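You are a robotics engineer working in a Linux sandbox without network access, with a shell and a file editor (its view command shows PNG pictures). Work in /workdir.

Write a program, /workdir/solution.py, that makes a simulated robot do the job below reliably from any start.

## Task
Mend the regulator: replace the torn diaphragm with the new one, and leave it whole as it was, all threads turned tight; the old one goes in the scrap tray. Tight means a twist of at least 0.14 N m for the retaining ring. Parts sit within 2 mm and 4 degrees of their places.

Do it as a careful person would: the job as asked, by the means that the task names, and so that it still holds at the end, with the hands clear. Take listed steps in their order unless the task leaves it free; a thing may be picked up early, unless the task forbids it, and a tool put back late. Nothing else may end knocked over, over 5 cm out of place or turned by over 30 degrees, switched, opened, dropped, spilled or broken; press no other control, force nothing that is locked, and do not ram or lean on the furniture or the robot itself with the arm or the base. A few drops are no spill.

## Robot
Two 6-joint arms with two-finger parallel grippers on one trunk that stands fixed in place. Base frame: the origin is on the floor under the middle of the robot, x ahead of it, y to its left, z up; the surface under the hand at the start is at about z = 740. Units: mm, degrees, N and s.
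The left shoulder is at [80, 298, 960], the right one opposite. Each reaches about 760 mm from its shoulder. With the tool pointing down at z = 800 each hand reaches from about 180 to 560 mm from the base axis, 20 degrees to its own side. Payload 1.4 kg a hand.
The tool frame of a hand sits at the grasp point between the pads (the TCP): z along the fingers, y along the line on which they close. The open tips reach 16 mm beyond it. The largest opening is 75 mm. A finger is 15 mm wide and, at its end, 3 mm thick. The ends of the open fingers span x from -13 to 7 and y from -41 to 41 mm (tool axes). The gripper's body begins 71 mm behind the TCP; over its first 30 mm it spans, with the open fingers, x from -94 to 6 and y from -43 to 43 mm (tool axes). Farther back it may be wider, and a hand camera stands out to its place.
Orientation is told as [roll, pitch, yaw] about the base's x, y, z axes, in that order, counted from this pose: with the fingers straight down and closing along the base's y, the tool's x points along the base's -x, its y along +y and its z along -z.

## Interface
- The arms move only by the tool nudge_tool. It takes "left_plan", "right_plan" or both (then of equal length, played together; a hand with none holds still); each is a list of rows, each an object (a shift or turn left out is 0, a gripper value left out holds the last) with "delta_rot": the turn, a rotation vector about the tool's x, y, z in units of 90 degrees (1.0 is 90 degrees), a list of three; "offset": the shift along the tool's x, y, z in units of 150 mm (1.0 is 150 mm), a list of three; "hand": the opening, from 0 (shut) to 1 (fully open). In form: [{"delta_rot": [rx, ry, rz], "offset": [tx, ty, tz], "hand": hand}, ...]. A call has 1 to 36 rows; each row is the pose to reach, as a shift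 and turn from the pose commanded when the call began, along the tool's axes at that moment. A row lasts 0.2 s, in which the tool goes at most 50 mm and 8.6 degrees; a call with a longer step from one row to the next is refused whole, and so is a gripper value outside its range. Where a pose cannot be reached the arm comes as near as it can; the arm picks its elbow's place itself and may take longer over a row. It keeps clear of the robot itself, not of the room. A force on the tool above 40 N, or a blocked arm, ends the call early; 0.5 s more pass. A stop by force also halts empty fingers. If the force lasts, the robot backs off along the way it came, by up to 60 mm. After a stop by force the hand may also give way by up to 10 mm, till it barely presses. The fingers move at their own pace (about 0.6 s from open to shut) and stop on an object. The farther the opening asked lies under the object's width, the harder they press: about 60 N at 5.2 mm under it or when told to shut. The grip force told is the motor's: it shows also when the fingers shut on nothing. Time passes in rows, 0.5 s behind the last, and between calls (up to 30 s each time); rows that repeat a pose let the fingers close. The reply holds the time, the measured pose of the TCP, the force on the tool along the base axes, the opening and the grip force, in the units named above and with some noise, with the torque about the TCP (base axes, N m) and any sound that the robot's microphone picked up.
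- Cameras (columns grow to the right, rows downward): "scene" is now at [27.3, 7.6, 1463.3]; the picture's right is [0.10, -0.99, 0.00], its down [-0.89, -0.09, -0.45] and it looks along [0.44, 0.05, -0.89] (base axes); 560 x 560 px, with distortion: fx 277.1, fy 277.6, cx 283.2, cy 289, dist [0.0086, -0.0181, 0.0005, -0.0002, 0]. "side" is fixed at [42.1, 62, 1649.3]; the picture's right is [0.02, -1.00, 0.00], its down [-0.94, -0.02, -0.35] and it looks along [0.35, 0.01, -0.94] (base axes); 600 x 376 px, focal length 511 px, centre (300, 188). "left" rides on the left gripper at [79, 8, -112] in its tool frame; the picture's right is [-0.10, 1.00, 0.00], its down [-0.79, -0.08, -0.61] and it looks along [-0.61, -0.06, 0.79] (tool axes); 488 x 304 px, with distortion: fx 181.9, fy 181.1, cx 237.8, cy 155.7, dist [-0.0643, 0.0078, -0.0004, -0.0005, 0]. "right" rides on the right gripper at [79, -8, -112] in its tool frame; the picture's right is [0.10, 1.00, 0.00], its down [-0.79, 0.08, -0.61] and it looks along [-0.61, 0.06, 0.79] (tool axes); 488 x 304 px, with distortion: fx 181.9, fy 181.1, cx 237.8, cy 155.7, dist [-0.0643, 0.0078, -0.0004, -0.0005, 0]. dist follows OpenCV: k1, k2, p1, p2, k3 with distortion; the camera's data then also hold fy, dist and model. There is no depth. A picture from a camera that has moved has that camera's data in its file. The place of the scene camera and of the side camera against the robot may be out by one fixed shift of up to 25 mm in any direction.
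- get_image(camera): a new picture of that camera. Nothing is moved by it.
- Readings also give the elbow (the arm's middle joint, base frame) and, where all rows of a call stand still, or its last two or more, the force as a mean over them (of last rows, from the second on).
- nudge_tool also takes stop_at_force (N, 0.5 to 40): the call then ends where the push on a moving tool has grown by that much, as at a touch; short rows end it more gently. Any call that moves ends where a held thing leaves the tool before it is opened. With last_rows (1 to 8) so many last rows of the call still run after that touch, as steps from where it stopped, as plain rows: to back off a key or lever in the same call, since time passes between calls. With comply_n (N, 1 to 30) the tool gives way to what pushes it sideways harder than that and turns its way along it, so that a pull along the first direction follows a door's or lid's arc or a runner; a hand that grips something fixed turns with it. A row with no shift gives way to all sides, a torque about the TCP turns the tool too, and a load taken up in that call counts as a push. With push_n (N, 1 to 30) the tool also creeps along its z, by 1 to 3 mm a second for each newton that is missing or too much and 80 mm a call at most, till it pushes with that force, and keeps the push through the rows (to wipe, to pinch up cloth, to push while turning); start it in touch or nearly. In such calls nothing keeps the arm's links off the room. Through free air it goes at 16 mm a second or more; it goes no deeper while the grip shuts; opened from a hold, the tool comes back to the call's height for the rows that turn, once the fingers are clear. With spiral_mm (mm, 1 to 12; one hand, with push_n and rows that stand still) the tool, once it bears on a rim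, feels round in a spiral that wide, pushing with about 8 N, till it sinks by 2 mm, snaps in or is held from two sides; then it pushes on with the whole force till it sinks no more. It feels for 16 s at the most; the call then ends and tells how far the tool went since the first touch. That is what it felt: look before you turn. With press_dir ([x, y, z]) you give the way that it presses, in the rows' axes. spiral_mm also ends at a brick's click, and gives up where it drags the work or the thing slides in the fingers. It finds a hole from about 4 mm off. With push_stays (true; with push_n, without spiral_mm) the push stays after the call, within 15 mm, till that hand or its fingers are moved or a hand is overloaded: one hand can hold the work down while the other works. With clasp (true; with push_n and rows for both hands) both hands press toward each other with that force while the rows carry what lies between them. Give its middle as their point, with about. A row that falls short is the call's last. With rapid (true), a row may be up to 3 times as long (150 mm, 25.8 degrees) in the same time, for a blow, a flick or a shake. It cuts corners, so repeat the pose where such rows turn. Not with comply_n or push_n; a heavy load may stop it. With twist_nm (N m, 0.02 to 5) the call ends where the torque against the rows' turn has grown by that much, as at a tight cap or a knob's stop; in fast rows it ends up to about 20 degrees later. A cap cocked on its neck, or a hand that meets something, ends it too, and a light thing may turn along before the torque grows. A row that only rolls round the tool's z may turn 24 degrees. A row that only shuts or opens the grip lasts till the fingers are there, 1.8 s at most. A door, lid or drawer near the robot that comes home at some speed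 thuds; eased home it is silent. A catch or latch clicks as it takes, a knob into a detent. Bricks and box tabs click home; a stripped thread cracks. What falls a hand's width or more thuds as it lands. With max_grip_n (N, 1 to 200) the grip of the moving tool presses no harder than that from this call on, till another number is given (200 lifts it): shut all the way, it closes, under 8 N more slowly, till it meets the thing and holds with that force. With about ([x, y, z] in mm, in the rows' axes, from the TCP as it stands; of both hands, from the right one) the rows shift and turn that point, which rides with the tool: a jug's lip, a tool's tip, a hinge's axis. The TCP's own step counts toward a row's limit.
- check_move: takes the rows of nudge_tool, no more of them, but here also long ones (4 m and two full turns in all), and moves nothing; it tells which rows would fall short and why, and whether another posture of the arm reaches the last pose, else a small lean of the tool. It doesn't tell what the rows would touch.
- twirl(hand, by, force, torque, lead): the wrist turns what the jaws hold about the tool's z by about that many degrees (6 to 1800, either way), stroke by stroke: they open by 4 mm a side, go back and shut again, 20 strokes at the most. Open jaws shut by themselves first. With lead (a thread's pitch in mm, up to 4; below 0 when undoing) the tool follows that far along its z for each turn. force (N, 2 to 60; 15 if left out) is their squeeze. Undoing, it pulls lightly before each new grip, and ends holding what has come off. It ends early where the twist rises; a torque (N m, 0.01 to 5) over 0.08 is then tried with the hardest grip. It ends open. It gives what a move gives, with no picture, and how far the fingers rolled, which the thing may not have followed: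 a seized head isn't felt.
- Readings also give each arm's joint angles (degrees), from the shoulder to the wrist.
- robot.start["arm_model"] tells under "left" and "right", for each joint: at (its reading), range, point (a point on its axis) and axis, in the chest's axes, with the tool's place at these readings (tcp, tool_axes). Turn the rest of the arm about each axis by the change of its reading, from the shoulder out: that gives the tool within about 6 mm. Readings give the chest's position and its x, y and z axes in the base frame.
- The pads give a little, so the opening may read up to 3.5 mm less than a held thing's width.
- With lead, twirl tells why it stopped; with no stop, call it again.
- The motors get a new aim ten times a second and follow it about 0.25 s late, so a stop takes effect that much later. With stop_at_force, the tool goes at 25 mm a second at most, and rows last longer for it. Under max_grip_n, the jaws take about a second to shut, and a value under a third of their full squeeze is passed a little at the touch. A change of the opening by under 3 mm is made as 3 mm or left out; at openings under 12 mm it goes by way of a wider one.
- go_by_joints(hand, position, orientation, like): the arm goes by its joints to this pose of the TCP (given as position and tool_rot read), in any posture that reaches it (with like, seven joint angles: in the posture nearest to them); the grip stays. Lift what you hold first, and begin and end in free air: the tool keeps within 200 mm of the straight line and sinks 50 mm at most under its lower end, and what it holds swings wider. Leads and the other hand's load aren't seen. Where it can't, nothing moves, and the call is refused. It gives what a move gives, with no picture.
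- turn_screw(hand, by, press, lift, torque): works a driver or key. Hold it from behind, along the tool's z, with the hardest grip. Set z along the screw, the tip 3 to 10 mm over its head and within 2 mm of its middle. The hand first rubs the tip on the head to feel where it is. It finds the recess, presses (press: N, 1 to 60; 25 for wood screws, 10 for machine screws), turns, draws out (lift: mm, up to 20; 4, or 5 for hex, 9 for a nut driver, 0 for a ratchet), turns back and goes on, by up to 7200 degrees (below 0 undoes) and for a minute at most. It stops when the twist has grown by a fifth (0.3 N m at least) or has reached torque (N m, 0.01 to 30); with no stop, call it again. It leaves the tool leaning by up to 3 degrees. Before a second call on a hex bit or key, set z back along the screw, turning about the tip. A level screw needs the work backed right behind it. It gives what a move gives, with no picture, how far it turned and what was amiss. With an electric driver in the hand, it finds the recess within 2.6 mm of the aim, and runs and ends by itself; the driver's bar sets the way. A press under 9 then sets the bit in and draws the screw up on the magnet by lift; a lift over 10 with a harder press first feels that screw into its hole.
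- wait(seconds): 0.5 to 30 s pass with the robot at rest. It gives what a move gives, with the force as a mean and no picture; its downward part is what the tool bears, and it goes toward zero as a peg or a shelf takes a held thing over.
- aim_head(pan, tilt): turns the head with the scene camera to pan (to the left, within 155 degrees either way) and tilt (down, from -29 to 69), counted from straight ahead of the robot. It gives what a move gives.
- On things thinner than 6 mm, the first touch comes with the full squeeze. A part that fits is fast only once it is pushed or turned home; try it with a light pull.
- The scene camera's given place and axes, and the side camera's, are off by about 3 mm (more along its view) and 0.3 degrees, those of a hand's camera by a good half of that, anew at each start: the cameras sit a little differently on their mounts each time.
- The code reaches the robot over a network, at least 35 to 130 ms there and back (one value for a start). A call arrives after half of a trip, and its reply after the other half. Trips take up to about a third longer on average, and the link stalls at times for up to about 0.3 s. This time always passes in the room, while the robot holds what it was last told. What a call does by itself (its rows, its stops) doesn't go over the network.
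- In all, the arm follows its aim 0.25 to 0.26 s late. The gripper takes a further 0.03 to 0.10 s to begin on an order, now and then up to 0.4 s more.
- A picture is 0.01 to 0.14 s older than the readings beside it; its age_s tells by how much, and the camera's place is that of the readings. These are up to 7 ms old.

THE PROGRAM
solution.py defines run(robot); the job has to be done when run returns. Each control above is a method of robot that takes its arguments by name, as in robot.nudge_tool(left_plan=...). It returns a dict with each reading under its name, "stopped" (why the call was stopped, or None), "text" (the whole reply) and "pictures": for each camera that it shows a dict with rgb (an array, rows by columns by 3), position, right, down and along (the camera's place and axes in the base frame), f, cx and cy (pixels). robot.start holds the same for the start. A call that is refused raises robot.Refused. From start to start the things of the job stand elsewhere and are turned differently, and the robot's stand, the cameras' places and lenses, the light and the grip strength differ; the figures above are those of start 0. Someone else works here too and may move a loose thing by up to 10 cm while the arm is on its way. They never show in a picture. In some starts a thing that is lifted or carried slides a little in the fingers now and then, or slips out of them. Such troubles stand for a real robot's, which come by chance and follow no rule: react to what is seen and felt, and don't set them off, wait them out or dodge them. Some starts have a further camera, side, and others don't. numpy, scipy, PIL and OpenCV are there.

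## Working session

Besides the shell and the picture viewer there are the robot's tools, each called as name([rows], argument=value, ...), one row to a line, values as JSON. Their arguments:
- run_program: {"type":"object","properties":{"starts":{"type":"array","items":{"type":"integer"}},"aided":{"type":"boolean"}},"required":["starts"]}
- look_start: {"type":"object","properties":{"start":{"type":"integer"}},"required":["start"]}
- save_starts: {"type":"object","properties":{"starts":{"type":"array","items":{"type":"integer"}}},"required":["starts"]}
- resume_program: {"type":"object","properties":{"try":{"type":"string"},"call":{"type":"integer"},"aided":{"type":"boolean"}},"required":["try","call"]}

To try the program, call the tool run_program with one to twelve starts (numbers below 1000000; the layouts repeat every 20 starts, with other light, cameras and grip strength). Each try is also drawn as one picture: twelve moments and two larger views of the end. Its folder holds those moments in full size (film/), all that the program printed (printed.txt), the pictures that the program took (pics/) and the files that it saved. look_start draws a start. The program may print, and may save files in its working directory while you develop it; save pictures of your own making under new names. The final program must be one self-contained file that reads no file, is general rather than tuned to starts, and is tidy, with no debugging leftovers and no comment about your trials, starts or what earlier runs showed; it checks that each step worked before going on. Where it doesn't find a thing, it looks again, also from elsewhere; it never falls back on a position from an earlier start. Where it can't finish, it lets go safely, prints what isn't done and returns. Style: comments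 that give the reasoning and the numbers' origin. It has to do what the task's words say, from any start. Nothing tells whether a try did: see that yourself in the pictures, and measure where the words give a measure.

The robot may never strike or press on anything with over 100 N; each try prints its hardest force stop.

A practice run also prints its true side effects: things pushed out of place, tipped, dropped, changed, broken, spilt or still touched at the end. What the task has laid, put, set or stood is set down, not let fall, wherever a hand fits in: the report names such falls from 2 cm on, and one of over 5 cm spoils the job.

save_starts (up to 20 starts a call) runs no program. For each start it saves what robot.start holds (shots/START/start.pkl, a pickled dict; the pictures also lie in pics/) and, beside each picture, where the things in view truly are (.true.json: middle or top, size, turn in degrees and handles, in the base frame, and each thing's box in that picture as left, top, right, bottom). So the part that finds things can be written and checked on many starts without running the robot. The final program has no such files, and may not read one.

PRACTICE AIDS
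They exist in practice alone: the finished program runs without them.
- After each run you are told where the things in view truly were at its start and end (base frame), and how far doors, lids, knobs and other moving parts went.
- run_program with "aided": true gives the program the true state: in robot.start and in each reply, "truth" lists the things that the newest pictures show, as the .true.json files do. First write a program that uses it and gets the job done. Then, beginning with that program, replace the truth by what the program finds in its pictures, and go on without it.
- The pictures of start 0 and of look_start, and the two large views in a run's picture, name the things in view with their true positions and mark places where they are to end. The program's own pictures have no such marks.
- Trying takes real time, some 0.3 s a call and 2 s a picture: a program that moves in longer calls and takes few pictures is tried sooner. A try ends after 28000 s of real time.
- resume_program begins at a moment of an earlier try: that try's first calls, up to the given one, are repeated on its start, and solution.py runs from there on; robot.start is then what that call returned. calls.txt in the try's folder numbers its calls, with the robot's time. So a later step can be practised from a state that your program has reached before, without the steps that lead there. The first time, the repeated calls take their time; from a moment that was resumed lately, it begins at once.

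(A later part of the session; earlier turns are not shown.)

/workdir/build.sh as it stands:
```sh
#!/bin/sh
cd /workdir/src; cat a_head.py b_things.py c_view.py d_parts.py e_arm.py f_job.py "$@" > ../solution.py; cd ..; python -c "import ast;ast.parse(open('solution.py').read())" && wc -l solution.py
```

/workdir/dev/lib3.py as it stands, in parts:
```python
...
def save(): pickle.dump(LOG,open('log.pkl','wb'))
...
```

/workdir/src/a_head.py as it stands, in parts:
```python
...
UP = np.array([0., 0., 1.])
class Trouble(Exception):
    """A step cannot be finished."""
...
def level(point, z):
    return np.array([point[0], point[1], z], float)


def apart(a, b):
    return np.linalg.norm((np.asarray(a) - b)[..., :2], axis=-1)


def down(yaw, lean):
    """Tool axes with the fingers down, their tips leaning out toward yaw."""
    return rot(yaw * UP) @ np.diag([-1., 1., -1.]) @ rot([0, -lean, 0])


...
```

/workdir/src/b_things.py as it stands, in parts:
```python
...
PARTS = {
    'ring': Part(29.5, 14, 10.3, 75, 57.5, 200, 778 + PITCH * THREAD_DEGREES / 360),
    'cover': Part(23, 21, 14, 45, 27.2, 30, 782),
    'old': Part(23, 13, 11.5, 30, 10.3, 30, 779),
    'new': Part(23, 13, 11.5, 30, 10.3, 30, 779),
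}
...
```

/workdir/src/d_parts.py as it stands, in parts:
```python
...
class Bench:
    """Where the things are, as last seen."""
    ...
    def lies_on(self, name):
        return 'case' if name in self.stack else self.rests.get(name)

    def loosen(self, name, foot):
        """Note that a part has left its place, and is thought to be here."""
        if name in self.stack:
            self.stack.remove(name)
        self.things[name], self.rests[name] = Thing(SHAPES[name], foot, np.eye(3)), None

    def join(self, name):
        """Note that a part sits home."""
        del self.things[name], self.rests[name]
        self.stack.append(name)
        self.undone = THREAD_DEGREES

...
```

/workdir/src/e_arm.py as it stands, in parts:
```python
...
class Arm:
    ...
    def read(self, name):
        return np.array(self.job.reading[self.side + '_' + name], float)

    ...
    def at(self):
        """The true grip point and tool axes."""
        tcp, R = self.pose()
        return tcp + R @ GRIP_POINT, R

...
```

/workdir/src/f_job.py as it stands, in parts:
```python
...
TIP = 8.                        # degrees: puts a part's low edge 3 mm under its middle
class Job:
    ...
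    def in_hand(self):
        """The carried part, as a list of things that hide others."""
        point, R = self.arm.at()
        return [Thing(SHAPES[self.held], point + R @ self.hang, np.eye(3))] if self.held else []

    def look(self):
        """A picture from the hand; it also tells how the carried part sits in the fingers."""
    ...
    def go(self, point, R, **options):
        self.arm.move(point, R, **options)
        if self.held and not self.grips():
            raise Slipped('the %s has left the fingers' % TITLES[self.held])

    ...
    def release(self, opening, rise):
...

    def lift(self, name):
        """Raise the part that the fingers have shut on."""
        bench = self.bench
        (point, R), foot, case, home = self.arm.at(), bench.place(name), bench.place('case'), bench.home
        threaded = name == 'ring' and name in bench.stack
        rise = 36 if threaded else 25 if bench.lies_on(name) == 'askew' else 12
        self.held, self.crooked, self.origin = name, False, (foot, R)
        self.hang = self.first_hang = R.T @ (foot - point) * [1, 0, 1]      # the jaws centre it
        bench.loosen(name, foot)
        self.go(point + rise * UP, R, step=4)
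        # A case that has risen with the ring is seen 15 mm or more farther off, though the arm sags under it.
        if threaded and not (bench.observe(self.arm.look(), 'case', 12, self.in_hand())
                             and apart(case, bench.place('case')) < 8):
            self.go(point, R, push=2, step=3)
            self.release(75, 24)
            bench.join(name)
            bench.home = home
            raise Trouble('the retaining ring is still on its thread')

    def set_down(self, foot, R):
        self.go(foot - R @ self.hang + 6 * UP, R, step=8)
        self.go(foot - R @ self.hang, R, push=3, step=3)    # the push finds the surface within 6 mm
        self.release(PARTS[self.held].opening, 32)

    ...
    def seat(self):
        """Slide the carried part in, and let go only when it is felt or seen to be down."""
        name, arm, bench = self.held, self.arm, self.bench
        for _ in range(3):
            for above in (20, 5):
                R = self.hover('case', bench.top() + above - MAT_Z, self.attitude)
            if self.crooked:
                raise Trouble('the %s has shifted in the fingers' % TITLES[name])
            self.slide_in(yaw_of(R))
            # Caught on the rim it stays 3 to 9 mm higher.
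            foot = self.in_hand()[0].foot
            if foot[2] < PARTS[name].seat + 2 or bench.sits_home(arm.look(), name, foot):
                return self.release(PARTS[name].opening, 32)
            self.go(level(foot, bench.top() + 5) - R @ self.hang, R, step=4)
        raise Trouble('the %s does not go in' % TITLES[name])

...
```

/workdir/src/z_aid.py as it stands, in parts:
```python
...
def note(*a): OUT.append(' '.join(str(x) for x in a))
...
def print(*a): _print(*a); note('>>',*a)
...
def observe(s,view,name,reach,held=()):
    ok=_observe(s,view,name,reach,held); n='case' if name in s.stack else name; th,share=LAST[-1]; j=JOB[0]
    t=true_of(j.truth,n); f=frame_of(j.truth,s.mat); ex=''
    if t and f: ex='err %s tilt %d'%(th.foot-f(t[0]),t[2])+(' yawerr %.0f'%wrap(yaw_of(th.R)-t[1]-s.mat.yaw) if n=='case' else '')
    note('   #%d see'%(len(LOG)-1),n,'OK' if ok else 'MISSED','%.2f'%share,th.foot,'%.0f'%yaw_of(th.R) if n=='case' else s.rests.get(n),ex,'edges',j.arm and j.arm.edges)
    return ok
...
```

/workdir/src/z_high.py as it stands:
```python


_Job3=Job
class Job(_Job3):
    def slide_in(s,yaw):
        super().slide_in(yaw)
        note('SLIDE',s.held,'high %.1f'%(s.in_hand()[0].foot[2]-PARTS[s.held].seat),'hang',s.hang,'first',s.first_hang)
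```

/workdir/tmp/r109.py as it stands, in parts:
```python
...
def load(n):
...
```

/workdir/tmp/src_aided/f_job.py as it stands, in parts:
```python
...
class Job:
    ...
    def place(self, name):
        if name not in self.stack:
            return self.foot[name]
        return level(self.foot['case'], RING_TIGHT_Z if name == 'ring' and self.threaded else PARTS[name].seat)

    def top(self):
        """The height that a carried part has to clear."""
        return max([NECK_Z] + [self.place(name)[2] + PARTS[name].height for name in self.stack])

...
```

View /workdir/tmp/s109b.png

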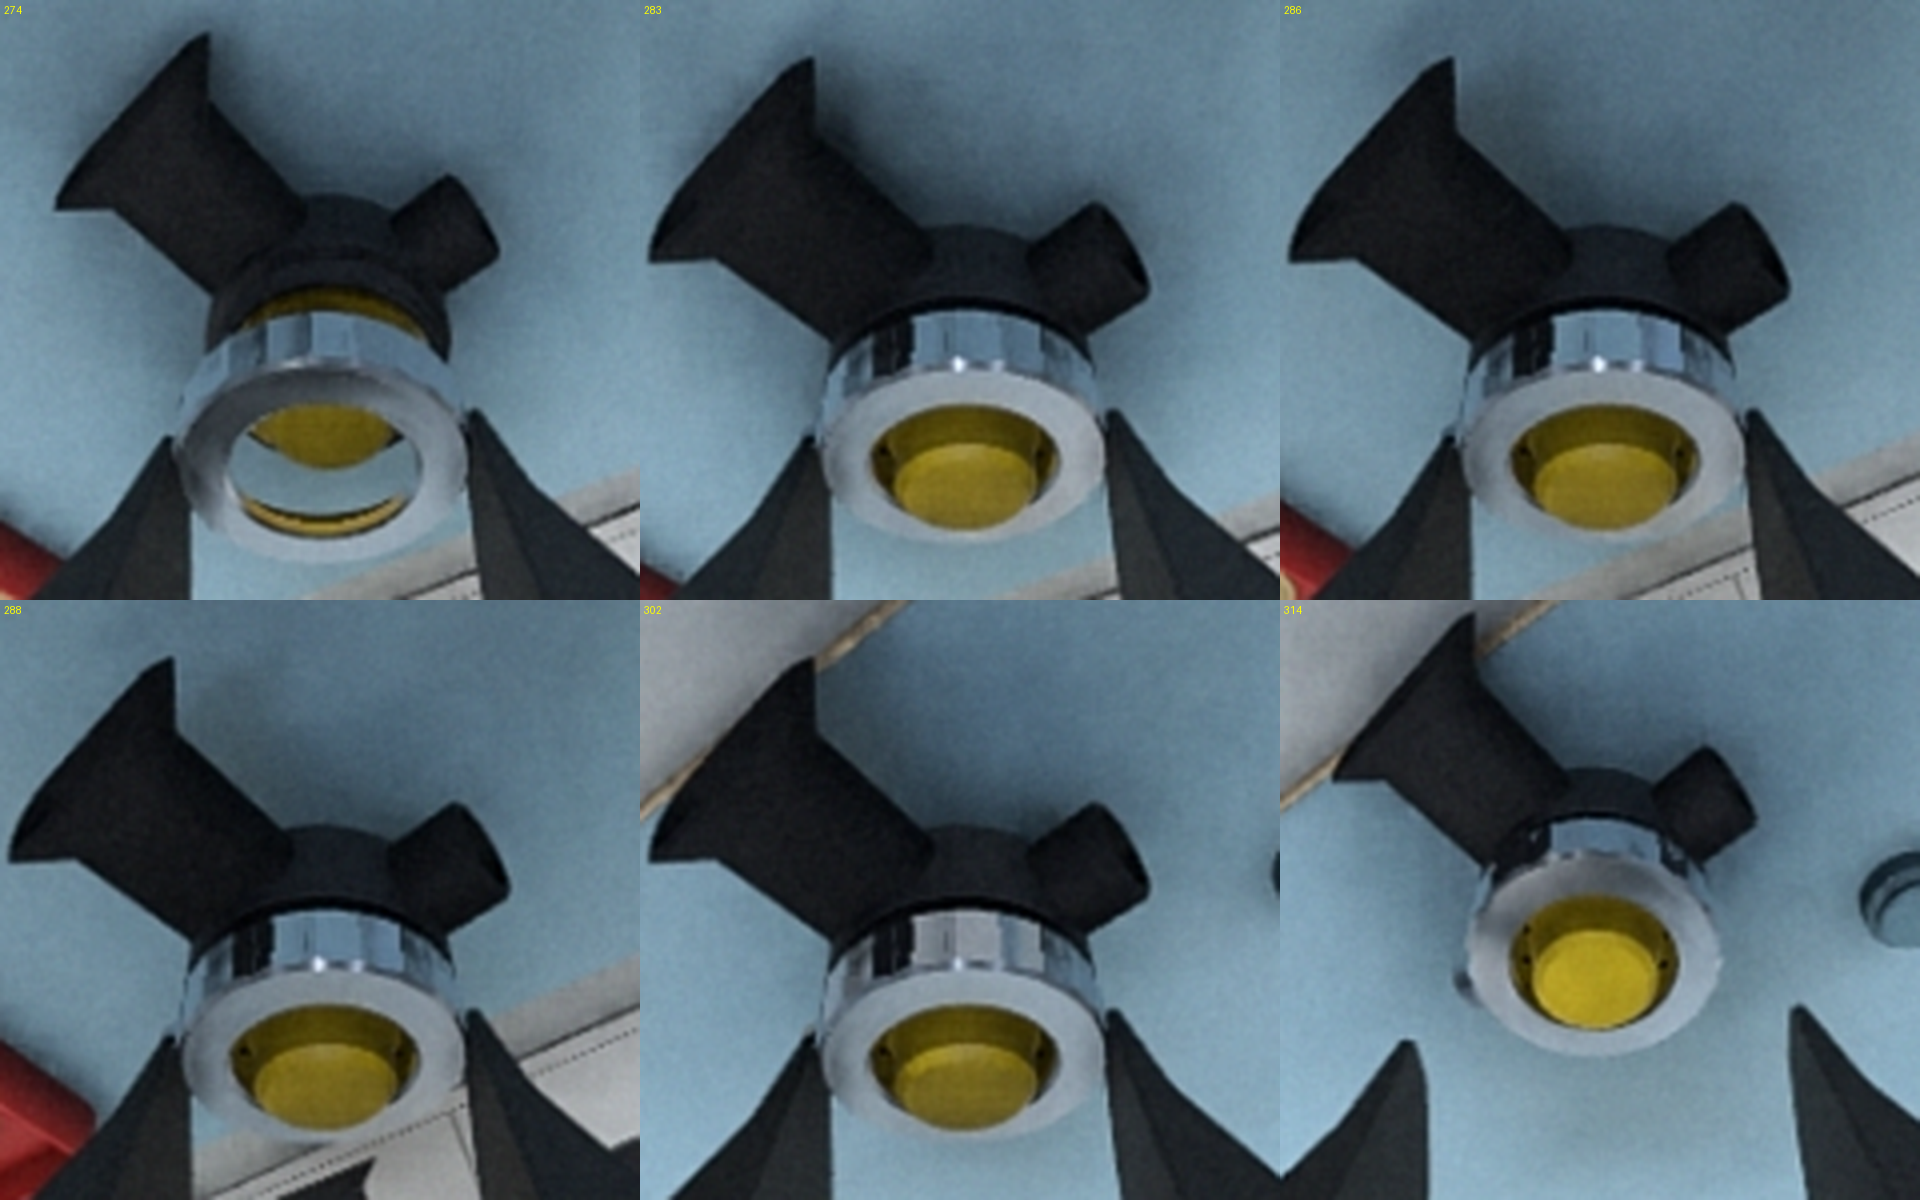

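```bash
cd /workdir; python - <<'E'
p='src/f_job.py'
s=open(p).read()
a=s[s.index("    def lift(self, name):"):s.index("    def set_down(")]
b='''    def comes_free(self, rise):
        """Raise the carried part.  A ring that has the case hanging on it is set back and let go instead."""
        bench, (point, R) = self.bench, self.arm.at()
        case, home = bench.things['case'], bench.home
        on_neck = self.held == 'ring' and apart(self.in_hand()[0].foot, case.foot) < 15
        self.go(point + (36 if on_neck else rise) * UP, R, step=4)
        # A case that has risen with the ring is seen 15 mm or more farther off, though the arm sags under it.
        if not on_neck or (bench.observe(self.arm.look(), 'case', 12, self.in_hand())
                           and apart(case.foot, bench.place('case')) < 8):
            return True
        self.go(point, R, push=2, step=3)
        self.release(75, 24)
        bench.join('ring')
        bench.things['case'], bench.home = case, home
        return False

    def lift(self, name):
        """Raise the part that the fingers have shut on."""
        bench = self.bench
        (point, R), foot = self.arm.at(), bench.place(name)
        rise = 25 if bench.lies_on(name) == 'askew' else 12
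        self.held, self.crooked, self.origin = name, False, (foot, R)
        self.hang = self.first_hang = R.T @ (foot - point) * [1, 0, 1]      # the jaws centre it
        bench.loosen(name, foot)
        if not self.comes_free(rise):
            raise Trouble('the retaining ring is still on its thread')

'''
s=s.replace(a,b)
a='''            self.go(level(foot, bench.top() + 5) - R @ self.hang, R, step=4)
'''
b='''            if not self.comes_free(bench.top() + 5 - foot[2]):
                return                      # the ring has caught its thread; a tipped case kept it high
'''
assert a in s
s=s.replace(a,b)
open(p,'w').write(s)
E
cat > src/z_force.py <<'E'


_Job4=Job
class Job(_Job4):
    count=0
    def slide_in(s,yaw):
        if s.held!='ring': return super().slide_in(yaw)
        s.count+=1; R=down(yaw,s.lean); hang=s.hang
        if s.count==1:
            # miss: stay above the neck
            s.hang=s.hang-R.T@(UP*11)
            try: super().slide_in(yaw)
            finally: s.hang=hang
            note('FORCED MISS')
        elif s.count==2:
            super().slide_in(yaw)
            # latched, and the case tipped by the hand
            p,_=s.arm.at(); s.go(p+3.5*UP,down(yaw,s.lean-6),step=2,turn_step=2); note('FORCED TIP high %.1f'%(s.in_hand()[0].foot[2]-PARTS['ring'].seat))
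            old=Bench.sits_home
            def once(*a): r=old(*a); Bench.sits_home=old; return False
            Bench.sits_home=once
        else: super().slide_in(yaw)
    def comes_free(s,rise):
        r=super().comes_free(rise); note('FREE',r); return r
E
./build.sh z_aid.py z_high.py z_force.py
```

```text
1415 solution.py
```

run_program(starts=[109,107,111,108], aided=true)

```text
start 109: the program ran to its end; ended at 471 s after 399 calls; force stops 0; side effects: none; picture: runs/040_start109/film.png
truly, at the start (base frame, mm): new diaphragm middle [425.0, 205.0, 771.0], turned 90.0 degrees; purge cover middle [480.0, 70.0, 792.0], turned -90.0 degrees; retaining ring middle [480.0, 70.0, 785.0], turned -90.0 degrees; scrap top [510.0, -125.0, 755.0], turned -90.0 degrees; scrap tray middle [510.0, -125.0, 765.0], turned -90.0 degrees; regulator case middle [463.0, 68.0, 769.0], turned -90.0 degrees; regulator job board middle [455.0, 70.0, 752.0], turned -90.0 degrees; regulator leaflet middle [720.0, 112.0, 873.0], turned -88.0 degrees; blue hose middle [602.0, -355.0, 744.0]
truly, at the end (base frame, mm): new diaphragm middle [480.0, 66.0, 785.0], turned 68.0 degrees; purge cover middle [480.0, 66.0, 792.0], turned -93.0 degrees; retaining ring middle [480.0, 66.0, 785.0], turned -90.0 degrees; torn diaphragm middle [513.0, -128.0, 761.0], turned -106.0 degrees; scrap top [510.0, -125.0, 755.0], turned -90.0 degrees; blue hose middle [602.0, -355.0, 744.0]; scrap tray middle [510.0, -125.0, 765.0], turned -90.0 degrees; red hose middle [602.0, -473.0, 744.0]; regulator case middle [463.0, 64.0, 769.0], turned -93.0 degrees; regulator job board middle [455.0, 70.0, 752.0], turned -90.0 degrees
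The regulator is mended and tight, and the torn diaphragm lies in the scrap tray.

start 107: the program ran to its end; ended at 470 s after 416 calls; force stops 0; side effects: none; picture: runs/040_start107/film.png
truly, at the start (base frame, mm): new diaphragm middle [275.0, 105.0, 771.0], turned 90.0 degrees; purge cover middle [330.0, -30.0, 792.0], turned -90.0 degrees; retaining ring middle [330.0, -30.0, 785.0], turned -90.0 degrees; scrap top [360.0, -225.0, 755.0], turned -90.0 degrees; scrap tray middle [360.0, -225.0, 765.0], turned -90.0 degrees; regulator case middle [313.0, -32.0, 769.0], turned -90.0 degrees; regulator job board middle [305.0, -30.0, 752.0], turned -90.0 degrees; regulator leaflet middle [621.0, -66.0, 873.0], turned -84.0 degrees; blue hose middle [452.0, -455.0, 744.0]; blue hose plug middle [557.0, -423.0, 747.0], turned -90.0 degrees; blue hose plug middle [557.0, -487.0, 747.0], turned -90.0 degrees; red hose middle [452.0, -573.0, 744.0]
truly, at the end (base frame, mm): new diaphragm middle [330.0, -33.0, 785.0], turned 66.0 degrees; purge cover middle [330.0, -33.0, 792.0], turned -87.0 degrees; retaining ring middle [330.0, -33.0, 785.0], turned -73.0 degrees; torn diaphragm middle [362.0, -229.0, 761.0], turned -113.0 degrees; scrap top [360.0, -225.0, 755.0], turned -90.0 degrees; scrap tray middle [360.0, -225.0, 765.0], turned -90.0 degrees; blue hose middle [452.0, -455.0, 744.0]; red hose middle [452.0, -573.0, 744.0]; blue hose plug middle [557.0, -423.0, 747.0], turned -90.0 degrees; blue hose plug middle [557.0, -487.0, 747.0], turned -90.0 degrees; red hose plug middle [557.0, -541.0, 747.0], turned -90.0 degrees; regulator case middle [313.0, -35.0, 769.0], turned -93.0 degrees; regulator job board middle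 [305.0, -30.0, 752.0], turned -90.0 degrees; red hose plug middle [557.0, -605.0, 747.0], turned -90.0 degrees; green hose plug middle [557.0, -659.0, 747.0], turned -90.0 degrees
Trouble: the new diaphragm does not lie as it should.
Trouble: the retaining ring does not lie as it should.
The regulator is mended and tight, and the torn diaphragm lies in the scrap tray.

start 111: the program ran to its end; ended at 537 s after 455 calls; force stops 1, the hardest at 40 N; side effects: ss case was pushed out of place; picture: runs/040_start111/film.png
truly, at the start (base frame, mm): new diaphragm middle [425.0, 105.0, 771.0], turned 90.0 degrees; purge cover middle [480.0, -30.0, 792.0], turned -90.0 degrees; retaining ring middle [480.0, -30.0, 785.0], turned -90.0 degrees; scrap top [510.0, -225.0, 755.0], turned -90.0 degrees; scrap tray middle [510.0, -225.0, 765.0], turned -90.0 degrees; regulator case middle [463.0, -32.0, 769.0], turned -90.0 degrees; regulator job board middle [455.0, -30.0, 752.0], turned -90.0 degrees; blue hose middle [602.0, -455.0, 744.0]; regulator leaflet middle [733.0, -59.0, 873.0], turned -89.0 degrees
truly, at the end (base frame, mm): new diaphragm middle [384.0, -9.0, 785.0], turned -86.0 degrees; purge cover middle [384.0, -9.0, 792.0], turned 113.0 degrees; retaining ring middle [383.0, -9.0, 785.0], turned 114.0 degrees; torn diaphragm middle [516.0, -229.0, 761.0], turned -105.0 degrees; scrap top [510.0, -225.0, 755.0], turned -90.0 degrees; scrap tray middle [510.0, -225.0, 765.0], turned -90.0 degrees; blue hose middle [602.0, -455.0, 744.0]; red hose middle [602.0, -573.0, 744.0]; regulator case middle [396.0, 2.0, 769.0], turned 122.0 degrees; regulator job board middle [455.0, -30.0, 752.0], turned -90.0 degrees
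Trouble: the fingers get no proper hold of the retaining ring.
Trouble: stopped in row 1 (right hand): the force on the tool passed its limit at 40 N (the readings are from after the stop); the commanded pose is now the measured one.
The regulator is mended and tight, and the torn diaphragm lies in the scrap tray.

start 108: the program ran to its end; ended at 460 s after 385 calls; force stops 0; side effects: none; picture: runs/040_start108/film.png
truly, at the start (base frame, mm): new diaphragm middle [325.0, 255.0, 771.0], turned 90.0 degrees; purge cover middle [380.0, 120.0, 792.0], turned -90.0 degrees; retaining ring middle [380.0, 120.0, 785.0], turned -90.0 degrees; scrap top [410.0, -75.0, 755.0], turned -90.0 degrees; regulator case middle [363.0, 118.0, 769.0], turned -90.0 degrees; scrap tray middle [410.0, -75.0, 765.0], turned -90.0 degrees; regulator job board middle [355.0, 120.0, 752.0], turned -90.0 degrees; regulator leaflet middle [623.0, 91.0, 873.0], turned -92.0 degrees; blue hose middle [502.0, -305.0, 744.0]
truly, at the end (base frame, mm): new diaphragm middle [378.0, 118.0, 785.0], turned 59.0 degrees; purge cover middle [378.0, 118.0, 792.0], turned -94.0 degrees; retaining ring middle [378.0, 118.0, 785.0], turned -89.0 degrees; torn diaphragm middle [411.0, -72.0, 761.0], turned -99.0 degrees; scrap top [410.0, -75.0, 755.0], turned -90.0 degrees; red hose middle [502.0, -423.0, 744.0]; blue hose middle [502.0, -305.0, 744.0]; regulator case middle [361.0, 117.0, 769.0], turned -93.0 degrees; regulator job board middle [355.0, 120.0, 752.0], turned -90.0 degrees; red hose plug middle [608.0, -391.0, 747.0], turned -90.0 degrees; blue hose plug middle [608.0, -337.0, 747.0], turned -90.0 degrees; scrap tray middle [410.0, -75.0,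 765.0], turned -90.0 degrees; red hose plug middle [608.0, -455.0, 747.0], turned -90.0 degrees; blue hose plug middle [608.0, -273.0, 747.0], turned -90.0 degrees; green hose plug middle [608.0, -509.0, 747.0], turned -90.0 degrees
Trouble: the retaining ring does not lie as it should.
The regulator is mended and tight, and the torn diaphragm lies in the scrap tray.
```

```bash
cd /workdir; for s in 109 107 111 108; do echo == $s; sed -n '/STEP.*screw the/,$p' runs/040_start$s/notes.txt | grep -v "push 1 \|push 10\|push 27" | cut -c1-170 | head -$([ $s = 111 ] && echo 90 || echo 36); done
```

```text
== 109
STEP 276.6 screw the retaining ring on tight
   #48 see ring OK 0.76 [377.8 139.6 751. ] mat err [-0.4  1.3  0. ] tilt 0 edges 166
   #49 see ring OK 0.79 [377.8 139.4 751. ] mat err [-0.4  1.   0. ] tilt 0 edges 152
  grasp ring   t285 left [377.6 139.3 759.9] aim [-0.2 -0.1 -1.3] yaw -27 F [ 0.  -0.4  0.6] Tz 0.00 w 57.6 59.3
FREE True
   #50 held ring [1.7 0.5 8.6] slid 0.6 tilt 3.7 share 0.64 False err [-0.1  0.4  3. ] tilt 3
   #50 see case OK 0.91 [485.   72.9 751. ] 4 err [-0. -0.  0.] tilt 0 yawerr -1 edges 93
   #51 held ring [ 4.5 -0.2 10.2] slid 3.0 tilt 3.0 share 0.73 False err [-0.3  0.3  2.5] tilt 3
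   #51 see case OK 0.93 [485.   73.4 751. ] 4 err [-0.   0.5  0. ] tilt 0 yawerr -1 edges 92
  push 3       t302 left [489.5  71.7 800.9] aim [ 0.8 -0.  -2.8] yaw -28 F [-0.7 -0.5 -0.3] Tz 0.00 w 57.4 55.9
SLIDE ring high -2.9 hang [ 7.  -0.2 21. ] first [1.9 0.  8.7]
FORCED MISS
   #52 see case OK 0.90 [486.   73.4 751. ] 4 err [1.  0.5 0. ] tilt 0 yawerr -2 edges 88
  SITS ring False off 13.5 tilt 1.5 true (array([ 3.2, -2.5, 39. ]), 2)
   #53 see case OK 0.91 [485.3  74.4 751. ] 4 err [0.2 1.5 0. ] tilt 0 yawerr -1 edges 90
FREE True
   #54 held ring [2.3 0.5 9. ] slid 0.7 tilt 1.5 share 0.60 False err [1.2 1.8 2.5] tilt 2
   #54 see case OK 0.91 [485.8  73.9 751. ] 5 err [0.7 1.  0. ] tilt 0 yawerr -0 edges 89
   #55 held ring [2.1 0.5 8.9] slid 0.6 tilt 3.0 share 0.74 False err [0.6 0.8 2.4] tilt 2
   #55 see case OK 0.92 [485.3  73.9 751. ] 4 err [0.2 1.  0. ] tilt 0 yawerr -1 edges 86
  push 3       t324 left [486.9  72.8 791.3] aim [0.1 0.2 0.4] yaw -28 F [-0.4  0.2  3. ] Tz -0.03 w 57.4 56.3
SLIDE ring high 0.4 hang [2.1 0.5 8.9] first [1.9 0.  8.7]
FORCED TIP high 2.1
   #56 see case OK 0.94 [488.5  71.4 751. ] 4 err [ 1.4 -0.2  3. ] tilt 6 yawerr 0 edges 82
  SITS ring False off 3.0 tilt 5.4 true (array([ 2.2, -0.2, 32. ]), 6)
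   #57 see case OK 0.88 [504.5  62.4 751. ] 6 err [ 19.4 -11.2 -26. ] tilt 7 yawerr 2 edges 110
  push 2       t332 left [487.7  71.9 792.5] aim [-1.8  0.4 -1.3] yaw -28 F [0.3 1.3 1.5] Tz -0.02 w 57.1 55.4
FREE False
   #58 see case OK 0.93 [483.8  74.2 751. ] 4 err [-0.3  1.5  0. ] tilt 0 yawerr -0 edges 110
   #59 see case OK 0.91 [483.8  72.9 751. ] 5 err [-0.3  0.3  0. ] tilt 0 yawerr 1 edges 160
  grasp ring   t344 left [483.3  73.7 790.6] aim [-0.5  0.8 -1.4] yaw 56 F [-0.7  0.   0.1] Tz 0.00 w 57.8 58.8
   #60 see case OK 0.86 [484.5  73.9 751. ] 2 err [0.4 1.6 0. ] tilt 0 yawerr -1 edges 147
  STROKE -167 drag 0.02 undone 736 true rel 17.0
   #61 see case OK 0.92 [483.8  72.7 751. ] 4 err [-0.4  0.3  0. ] tilt 0 yawerr 0 edges 160
  grasp ring   t362 left [483.8  73.5 790.7] aim [ 0.   0.8 -0.6] yaw 56 F [ 0.5 -0.6 -0.1] Tz -0.01 w 57.4 58.6
   #62 see case OK 0.85 [484.   74.2 751. ] 0 err [0.8 1.1 0. ] tilt 0 yawerr -2 edges 148
== 107
STEP 255.4 screw the retaining ring on tight
   #46 see ring OK 0.86 [357.4  67.1 751. ] mat err [ 2.  -0.3  0. ] tilt 0 edges 127
   #47 see ring OK 0.79 [357.2  66.6 751. ] mat err [ 1.8 -0.8  0. ] tilt 0 edges 112
  grasp ring   t271 right [356.4  66.6 760.4] aim [-0.8 -0.1 -0.8] yaw 51 F [-0.7 -0.4  1. ] Tz 0.00 w 57.9 55.9
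FREE True
   #48 held ring [ 1.6 -0.5  9.3] slid 0.5 tilt 0.7 share 0.76 False err [ 0.7 -1.4  0.8] tilt 0
   #48 see case OK 0.85 [337.9 -42.8 751. ] 2 err [ 0.5 -0.5  0. ] tilt 0 yawerr 1 edges 157
   #49 held ring [ 2.  -0.5  9.6] slid 0.7 tilt 0.0 share 0.78 False err [ 0.3 -1.9  0. ] tilt 0
   #49 see case OK 0.89 [337.7 -42.8 751. ] 2 err [ 0.3 -0.5  0. ] tilt 0 yawerr 1 edges 158
  push 3       t290 right [338.2 -41.3 796.6] aim [-0.5 -0.  -5.9] yaw 43 F [-0.2 -0.5  1.5] Tz 0.03 w 57.9 56.3
SLIDE ring high -5.9 hang [ 4.5 -0.5 20.3] first [ 1.6 -0.   9.3]
FORCED MISS
   #50 see case OK 0.90 [339.2 -39.8 751. ] 6 err [1.8 2.5 0. ] tilt 0 yawerr 5 edges 147
  SITS ring False off 3.5 tilt 1.7 true (array([ 2. ,  1.7, 36. ]), 0)
   #51 see case OK 0.84 [337.2 -42.3 751. ] 2 err [-0.2 -0.   0. ] tilt 0 yawerr 1 edges 151
FREE True
   #52 held ring [ 1.8 -0.7  9.4] slid 0.8 tilt 0.7 share 0.76 False err [ 0.6 -1.3  0.7] tilt 0
   #52 see case OK 0.86 [337.4 -42.3 751. ] 1 err [ 0. -0.  0.] tilt 0 yawerr 1 edges 155
   #53 held ring [ 1.8 -0.2  9.4] slid 0.4 tilt 0.0 share 0.77 False err [ 0.1 -0.6  0. ] tilt 0
   #53 see case OK 0.89 [337.9 -42.3 751. ] 1 err [ 0.5 -0.   0. ] tilt 0 yawerr 1 edges 159
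  push 3       t308 right [339.  -41.4 790.9] aim [ 0.1 -0.3 -0.5] yaw 43 F [-0.9  0.2  4.3] Tz -0.01 w 57.9 56.0
SLIDE ring high -0.5 hang [ 1.8 -0.2  9.4] first [ 1.6 -0.   9.3]
FORCED TIP high 2.0
   #54 see ring OK 0.76 [340.3 -40.  778. ] askew err [ 0.9 -0.4 -4. ] tilt 0 edges 164
   #55 see case OK 0.86 [339.7 -41.3 751. ] 1 err [ 0.3 -1.   0. ] tilt 0 yawerr 1 edges 164
  SITS ring True off 0.6 tilt 1.5 true (array([ 0. ,  0.7, 31. ]), 0)
>> Trouble: the retaining ring does not lie as it should.
   #56 see ring OK 0.78 [341.  -40.2 778. ] askew err [ 1.6 -0.7 -4. ] tilt 0 edges 163
   #57 see case OK 0.85 [340.2 -40.8 751. ] 3 err [ 0.8 -0.5  0. ] tilt 0 yawerr 2 edges 164
  SITS ring True off 1.1 tilt 0.8 true (array([ 0. ,  0.7, 31. ]), 0)
   #58 see case OK 0.80 [338.7 -42.1 751. ] 5 err [-0.7 -1.8  0. ] tilt 0 yawerr 5 edges 93
  grasp ring   t323 right [339.8 -42.  791.9] aim [ 1.1  0.1 -0.1] yaw 127 F [-0.3  0.2  1.3] Tz 0.01 w 57.6 55.7
   #59 see case OK 0.93 [338.9 -40.3 751. ] 1 err [-0.5 -0.   0. ] tilt 0 yawerr 0 edges 122
  STROKE -168 drag 0.03 undone 737 true rel 32.0
   #60 see case OK 0.79 [338.7 -41.3 751. ] 4 err [-0.7 -1.   0. ] tilt 0 yawerr 3 edges 89
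  grasp ring   t342 right [339.  -41.3 791.9] aim [0.4 0.  0.5] yaw 127 F [-0.9  0.6 -0.2] Tz 0.01 w 57.8 56.2
== 111
STEP 287.0 screw the retaining ring on tight
   #49 see ring OK 0.78 [ 428.4 -135.1  751. ] mat err [-0.3 -0.6  0. ] tilt 0 edges 183
   #50 see ring OK 0.80 [ 428.6 -134.8  751. ] mat err [-0.1 -0.3  0. ] tilt 0 edges 161
  grasp ring   t298 right [ 428.9 -135.2  761. ] aim [ 0.3 -0.4 -0.3] yaw 24 F [1.  0.1 0.1] Tz -0.01 w 57.9 57.3
FREE True
   #51 held ring [ 1.5 -1.5  9.2] slid 1.8 tilt 0.0 share 0.64 False err [ 0.3 -1.4  1.2] tilt 1
   #51 see case OK 0.86 [489.8 -27.4 751. ] 19 err [-0.7 -0.1  0. ] tilt 0 yawerr 0 edges 145
   #52 held ring [ 2.8 -2.8  9.9] slid 2.8 tilt 2.2 share 0.72 False err [ 0.1 -2.2  0.4] tilt 1
   #52 see case OK 0.88 [490.5 -28.1 751. ] 19 err [ 0.1 -0.9  0. ] tilt 0 yawerr 0 edges 143
  push 3       t317 right [491.1 -24.2 798.9] aim [-0.1  0.3 -4.1] yaw 32 F [ 0.6 -0.1 -0.1] Tz 0.02 w 57.9 57.3
SLIDE ring high -4.1 hang [ 5.3 -2.8 20.6] first [2.4 0.  9.7]
FORCED MISS
   #53 see case OK 0.80 [493.  -27.1 751. ] 19 err [2.6 0.1 0. ] tilt 0 yawerr 0 edges 121
  SITS ring False off 6.5 tilt 1.5 true (array([ 0.6,  3.6, 37. ]), 1)
   #54 see case OK 0.86 [490.  -28.1 751. ] 18 err [-0.4 -0.9  0. ] tilt 0 yawerr -0 edges 143
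FREE True
   #55 held ring [ 2.2 -1.5  9.5] slid 1.5 tilt 0.0 share 0.61 False err [ 0.8 -1.9  1.1] tilt 1
   #55 see case OK 0.85 [490.  -28.1 751. ] 18 err [-0.4 -0.9  0. ] tilt 0 yawerr -0 edges 145
   #56 held ring [ 2.8 -2.   9.9] slid 2.1 tilt 1.5 share 0.70 False err [ 0.6 -1.7  0.5] tilt 0
   #56 see case OK 0.88 [490.5 -27.9 751. ] 18 err [ 0.1 -0.6  0. ] tilt 0 yawerr -0 edges 144
  push 3       t337 right [491.1 -25.8 792.3] aim [-0.5 -1.   0.2] yaw 32 F [-0.3 -0.2  1. ] Tz 0.00 w 57.9 57.2
SLIDE ring high 0.3 hang [ 2.8 -2.   9.9] first [2.4 0.  9.7]
FORCED TIP high 2.0
   #57 see case OK 0.90 [493.8 -25.9 751. ] 18 err [1.3 0.4 1. ] tilt 6 yawerr -0 edges 117
  SITS ring True off 2.3 tilt 4.2 true (array([ 1.6,  1.6, 30. ]), 6)
   #58 see case OK 0.85 [513.   -2.9 751. ] 15 err [ 20.6  24.4 -28. ] tilt 7 yawerr -3 edges 11
  push 2       t345 right [489.1 -27.3 792.9] aim [-4.8 -2.1 -0.2] yaw 33 F [1.4 0.8 4.4] Tz 0.01 w 57.9 57.2
FREE False
   #59 see case OK 0.85 [486.8 -31.6 751. ] 18 err [-0.7 -1.4  0. ] tilt 0 yawerr -0 edges 154
   #60 see case OK 0.84 [487.8 -29.6 751. ] 28 err [ 0.4 -2.2  0. ] tilt 0 yawerr 2 edges 163
  grasp ring   t363 right [476.2 -37.1 778.3] aim [-11.6  -7.5 -13.7] yaw 116 F [-0.3 -0.2  1.6] Tz -0.01 w 57.6 57.0
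   #61 see case OK 0.84 [439.8 -33.6 751. ] -134 err [-0.2 -0.   0. ] tilt 0 yawerr 4 edges 109
  STROKE -164 drag 0.98 undone 897 true rel 168.0
   #62 see case OK 0.82 [414.  -12.4 751. ] -87 err [-1.4  3.9  3. ] tilt 5 yawerr 40 edges 119
   #63 see case OK 0.88 [398.   -3.4 751. ] -148 err [ 0.7 -0.6  0. ] tilt 0 yawerr -3 edges 105
   #64 see case OK 0.87 [395.   -4.4 751. ] -152 err [ 0.6 -1.7  0. ] tilt 0 yawerr -2 edges 99
   #65 see case OK 0.86 [394.8  -3.6 751. ] -152 err [ 0.4 -1.   0. ] tilt 0 yawerr -2 edges 100
>> Trouble: the fingers get no proper hold of the retaining ring.
   !! 395.1 #1, the hardest at 40 N ; stopped in row 1 (right hand): the force on the tool passed its limit at 40 N (the readings are from after the stop); the commanded 
>> Trouble: stopped in row 1 (right hand): the force on the tool passed its limit at 40 N (the readings are from after the stop); the commanded pose is now the measured o
   !! 395.8 #1, the hardest at 40 N
   !! 396.7 #1, the hardest at 40 N
   !! 397.6 #1, the hardest at 40 N
   !! 398.8 #1, the hardest at 40 N
   !! 399.8 #1, the hardest at 40 N
   !! 400.6 #1, the hardest at 40 N
   #66 see case OK 0.90 [393.8  -2.6 751. ] -152 err [ 0.4 -2.   0. ] tilt 0 yawerr -2 edges 104
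   !! 402.5 #1, the hardest at 40 N
   !! 403.3 #1, the hardest at 40 N
   !! 404.1 #1, the hardest at 40 N
   !! 405.0 #1, the hardest at 40 N
   !! 406.5 #1, the hardest at 40 N
  grasp ring   t406 right [393.7  -1.9 791.6] aim [-0.   0.7 -0.4] yaw 125 F [1.5 1.3 2. ] Tz 0.02 w 57.6 56.8
   !! 407.4 #1, the hardest at 40 N
   !! 411.2 #1, the hardest at 40 N
   !! 412.2 #1, the hardest at 40 N
   !! 413.0 #1, the hardest at 40 N
   !! 414.0 #1, the hardest at 40 N
   !! 415.2 #1, the hardest at 40 N
   #67 see case OK 0.83 [393.3  -2.1 751. ] -148 err [-0.1 -1.5  0. ] tilt 0 yawerr 2 edges 152
  STROKE -167 drag -0.02 undone 726 true rel 3.0
   !! 418.8 #1, the hardest at 40 N
   #68 see case OK 0.90 [394.   -2.6 751. ] -152 err [ 0.6 -2.   0. ] tilt 0 yawerr -2 edges 111
   !! 421.2 #1, the hardest at 40 N
   !! 422.0 #1, the hardest at 40 N
   !! 422.8 #1, the hardest at 40 N
   !! 424.3 #1, the hardest at 40 N
  grasp ring   t424 right [394.1  -1.4 791.5] aim [0.1 1.2 0.2] yaw 125 F [-0.1  0.   0.8] Tz 0.00 w 57.9 56.5
   !! 425.4 #1, the hardest at 40 N
   !! 429.2 #1, the hardest at 40 N
   !! 430.1 #1, the hardest at 40 N
   !! 431.1 #1, the hardest at 40 N
   !! 432.1 #1, the hardest at 40 N
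   !! 433.3 #1, the hardest at 40 N
   #69 see case OK 0.84 [393.3  -1.6 751. ] -150 err [ 0.2 -0.5  0. ] tilt 0 yawerr 3 edges 156
  STROKE -166 drag -0.02 undone 557 true rel -162.0
   !! 436.9 #1, the hardest at 40 N
   #70 see case OK 0.90 [394.   -2.4 751. ] -153 err [ 1.  -1.2  0. ] tilt 0 yawerr -1 edges 120
   !! 439.2 #1, the hardest at 40 N
   !! 440.0 #1, the hardest at 40 N
   !! 440.8 #1, the hardest at 40 N
   !! 442.3 #1, the hardest at 40 N
  grasp ring   t442 right [394.1  -2.5 790.5] aim [ 0.1 -0.2 -0.1] yaw 125 F [-0.3  0.1  0.1] Tz 0.01 w 57.1 56.9
   !! 443.2 #1, the hardest at 40 N
   !! 447.0 #1, the hardest at 40 N
   !! 448.0 #1, the hardest at 40 N
   !! 448.8 #1, the hardest at 40 N
   !! 449.8 #1, the hardest at 40 N
   !! 451.2 #1, the hardest at 40 N
   #71 see case OK 0.81 [392.5  -3.4 751. ] -150 err [-0.3 -1.5  0. ] tilt 0 yawerr 3 edges 157
== 108
STEP 250.8 screw the retaining ring on tight
   #45 see ring OK 0.90 [441.5 224.7 751. ] mat err [ 1.7 -1.3  0. ] tilt 0 edges 99
   #46 see ring OK 0.89 [441.5 224.4 751. ] mat err [ 1.7 -1.5  0. ] tilt 0 edges 91
  grasp ring   t264 left [440.8 224.6 761.2] aim [-0.7  0.2 -0.1] yaw -11 F [0.7 0.7 1.1] Tz -0.01 w 57.7 57.6
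FREE True
   #47 held ring [ 1.5 -1.  10.1] slid 1.0 tilt 0.7 share 0.73 False err [ 0.4 -1.2  0.4] tilt 0
   #47 see case OK 0.90 [396.6 126.8 751. ] 8 err [-0.5  0.1  0. ] tilt 0 yawerr -0 edges 104
   #48 held ring [ 2.  -0.2 10.3] slid 0.6 tilt 0.0 share 0.79 False err [ 0.8 -1.  -0.1] tilt 0
   #48 see case OK 0.92 [396.9 127.  751. ] 8 err [-0.2  0.4  0. ] tilt 0 yawerr -1 edges 105
  push 3       t282 left [398.2 127.4 798.4] aim [-0.3  0.9 -4.8] yaw -27 F [ 0.4  0.1 -0.1] Tz 0.01 w 57.7 57.7
SLIDE ring high -4.8 hang [ 4.4 -0.2 21. ] first [ 1.5 -0.  10.1]
FORCED MISS
   #49 see case OK 0.84 [399.4 125.  751. ] 5 err [ 2.3 -1.6  0. ] tilt 0 yawerr -4 edges 90
  SITS ring False off 3.5 tilt 2.3 true (array([-0.5,  0.4, 37. ]), 0)
   #50 see case OK 0.90 [396.4 127.5 751. ] 9 err [-0.7  0.9  0. ] tilt 0 yawerr 0 edges 102
FREE True
   #51 held ring [ 2.6 -0.7 10.7] slid 1.5 tilt 0.0 share 0.67 False err [0.8 0.2 0.5] tilt 0
   #51 see case OK 0.91 [396.4 127.5 751. ] 8 err [-0.7  0.9  0. ] tilt 0 yawerr -0 edges 103
   #52 held ring [ 2.2 -1.2 10.5] slid 1.5 tilt 0.7 share 0.77 False err [ 0.8 -0.3 -0.3] tilt 0
   #52 see case OK 0.91 [396.9 127.5 751. ] 8 err [-0.2  0.9  0. ] tilt 0 yawerr -0 edges 104
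  push 3       t299 left [398.7 128.  791.6] aim [-0.3  0.1 -0.8] yaw -27 F [0.  1.  5.3] Tz 0.03 w 57.7 58.1
SLIDE ring high -0.8 hang [ 2.2 -1.2 10.5] first [ 1.5 -0.  10.1]
FORCED TIP high 1.7
   #53 see ring OK 0.76 [398.4 126.9 778. ] askew err [ 1.7 -1.1 -4. ] tilt 0 edges 120
   #54 see case OK 0.92 [396.4 128.  751. ] 9 err [0.3 0.4 0. ] tilt 0 yawerr 0 edges 119
  SITS ring True off 0.1 tilt 0.8 true (array([ 0.5,  0.4, 31. ]), 0)
>> Trouble: the retaining ring does not lie as it should.
   #55 see ring OK 0.76 [397.9 127.2 778. ] askew err [ 1.2 -0.8 -4. ] tilt 0 edges 127
   #56 see case OK 0.91 [396.4 128.5 751. ] 9 err [0.3 0.9 0. ] tilt 0 yawerr 0 edges 127
  SITS ring True off 0.5 tilt 1.7 true (array([ 0.5,  0.4, 31. ]), 0)
   #57 see case OK 0.89 [396.4 124.5 751. ] 9 err [ 0.3 -3.1  0. ] tilt 0 yawerr 0 edges 159
   #58 see case OK 0.90 [397.1 125.5 751. ] 9 err [ 1.  -2.1  0. ] tilt 0 yawerr 0 edges 158
  grasp ring   t317 left [397.1 125.4 792.4] aim [-0.  -0.2  0.4] yaw 57 F [ 0.7 -0.4  0.5] Tz 0.02 w 58.0 57.7
   #59 see case OK 0.85 [396.4 129.  751. ] 4 err [1.  2.3 0. ] tilt 0 yawerr -2 edges 151
  STROKE -167 drag 0.03 undone 738 true rel 20.0
   #60 see case OK 0.91 [395.6 124.8 751. ] 6 err [ 0.3 -2.   0. ] tilt 0 yawerr 0 edges 159
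```

```bash
cd /workdir; python - <<'E'
import pickle,sys,numpy as np
sys.path.insert(0,'.')
np.set_printoptions(precision=1,suppress=True,linewidth=200)
L=pickle.load(open('runs/040_start111/log.pkl','rb'))
for i in range(55,64):
    e=L[i]; r=e['reading']
    print(i,r['time_s'],r['right_position'],r['right_tool_rot'],r['right_joint angles'],r['right_force'],r['right_width'],'true tcp',e.get('hand') and e['hand'][0])
print(np.array(L[0]['start']['arm_model']['right']['range']))
E
awk '$2>335 && $2<375' runs/040_start111/calls.txt; sed -n '/FORCED TIP/,/STROKE/p' runs/040_start111/notes.txt | cut -c1-200
```

```text
55 321.5 [477.2, -33.7, 844.4] [0.8, -11.4, 33.2] [32.3, 56.2, 0.0, 51.7, 60.8, 89.0, -0.9] [2.1, -0.1, 0.4] 57.9 true tcp [487.  -26.6 845.7]
56 323.0 [477.3, -35.5, 828.8] [0.6, -11.4, 33.2] [32.2, 56.4, 0.0, 54.9, 57.4, 89.2, -1.0] [-4.1, -2.9, -0.8] 57.9 true tcp [487.  -27.6 830.6]
57 338.3 [483.2, -32.9, 805.8] [0.7, -5.5, 33.3] [32.1, 70.5, 0.0, 33.1, 71.0, 89.2, -1.2] [5.0, 2.9, 0.0] 57.9 true tcp None
58 341.4 [488.3, -29.9, 845.9] [0.5, -7.3, 33.3] [32.1, 73.5, 0.0, 17.7, 81.5, 89.4, -1.2] [-2.0, -1.4, -1.6] 57.9 true tcp None
59 349.4 [479.4, -36.7, 829.8] [0.6, -4.5, 33.2] [32.0, 71.0, 0.0, 26.8, 77.8, 89.3, -1.2] [3.1, 2.1, -0.4] 74.9 true tcp [489.  -30.2 829.1]
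60 352.2 [473.9, -41.0, 825.8] [2.7, -13.8, 116.5] [32.3, 59.3, 0.0, 49.8, 72.3, 76.0, -84.7] [-2.6, -2.2, 0.0] 74.9 true tcp [483.9 -34.3 826.9]
61 372.1 [415.3, -40.2, 795.8] [-6.8, -5.6, -47.7] [33.0, 53.3, 0.0, 68.9, 63.7, 96.6, 81.4] [-0.2, -1.0, 0.0] 75.0 true tcp [428.7 -32.2 796.1]
62 376.9 [404.0, -66.6, 807.3] [8.2, -12.2, 122.2] [35.1, 47.2, 0.0, 77.2, 63.4, 77.5, -88.8] [2.5, 0.3, -0.7] 75.0 true tcp [414.6 -60.5 807.6]
63 378.9 [378.0, -43.5, 823.0] [8.1, -12.7, 122.7] [39.4, 43.9, 0.0, 79.1, 63.7, 76.5, -85.0] [1.1, 0.7, 0.2] 75.0 true tcp [389.2 -36.7 823.3]
[[-148.  173.]
 [ -88.  118.]
 [   0.    0.]
 [   2.  175.]
 [ -88.   88.]
 [   2.  178.]
 [-118.  118.]]
290 335.6 s nudge_tool
291 337.1 s nudge_tool
292 338.3 s nudge_tool
293 338.4 s get_image
294 341.4 s nudge_tool
295 341.5 s get_image
296 345.4 s nudge_tool
297 346.2 s nudge_tool
298 347.2 s nudge_tool
299 348.2 s nudge_tool
300 349.4 s nudge_tool
301 349.4 s get_image
302 352.2 s nudge_tool
303 352.3 s get_image
304 354.4 s nudge_tool
305 355.2 s nudge_tool
306 356.0 s nudge_tool
307 356.8 s nudge_tool
308 357.7 s nudge_tool
309 358.4 s nudge_tool
310 359.3 s nudge_tool
311 360.1 s nudge_tool
312 360.9 s nudge_tool
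313 361.7 s nudge_tool
314 363.2 s nudge_tool
315 364.2 s nudge_tool
316 368.0 s nudge_tool
317 369.0 s nudge_tool
318 369.9 s nudge_tool
319 370.9 s nudge_tool
320 372.1 s nudge_tool
321 372.2 s get_image
322 373.9 s nudge_tool
FORCED TIP high 2.0
   #57 see case OK 0.90 [493.8 -25.9 751. ] 18 err [1.3 0.4 1. ] tilt 6 yawerr -0 edges 117
  SITS ring True off 2.3 tilt 4.2 true (array([ 1.6,  1.6, 30. ]), 6)
   #58 see case OK 0.85 [513.   -2.9 751. ] 15 err [ 20.6  24.4 -28. ] tilt 7 yawerr -3 edges 11
  push 2       t345 right [489.1 -27.3 792.9] aim [-4.8 -2.1 -0.2] yaw 33 F [1.4 0.8 4.4] Tz 0.01 w 57.9 57.2
FREE False
   #59 see case OK 0.85 [486.8 -31.6 751. ] 18 err [-0.7 -1.4  0. ] tilt 0 yawerr -0 edges 154
   #60 see case OK 0.84 [487.8 -29.6 751. ] 28 err [ 0.4 -2.2  0. ] tilt 0 yawerr 2 edges 163
  grasp ring   t363 right [476.2 -37.1 778.3] aim [-11.6  -7.5 -13.7] yaw 116 F [-0.3 -0.2  1.6] Tz -0.01 w 57.6 57.0
  push 10      t364 right [475.4 -38.8 777.3] aim [-0.8 -1.7 -1. ] yaw 116 F [ 3.4  2.5 17. ] Tz -0.02 w 57.6 56.8
  push 10      t368 right [436.  -14.8 779.8] aim [-40.2  22.3   1.5] yaw -48 F [-4.9  2.7 15.8] Tz 0.31 w 57.5 55.1
   #61 see case OK 0.84 [439.8 -33.6 751. ] -134 err [-0.2 -0.   0. ] tilt 0 yawerr 4 edges 109
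  STROKE -164 drag 0.98 undone 897 true rel 168.0
```

```bash
cd /workdir; python - <<'E'
import pickle,numpy as np
from PIL import Image, ImageDraw
L=pickle.load(open('runs/040_start111/log.pkl','rb'))
W=Image.new('RGB',(488*3,304*2))
for k,i in enumerate(range(57,63)):
    im=Image.fromarray(np.uint8(L[i]['pic']['rgb'])); ImageDraw.Draw(im).text((4,4),str(i),fill='yellow'); W.paste(im,(488*(k%3),304*(k//3)))
W.save('tmp/s111.png')
E
```

```text
(no output)
```

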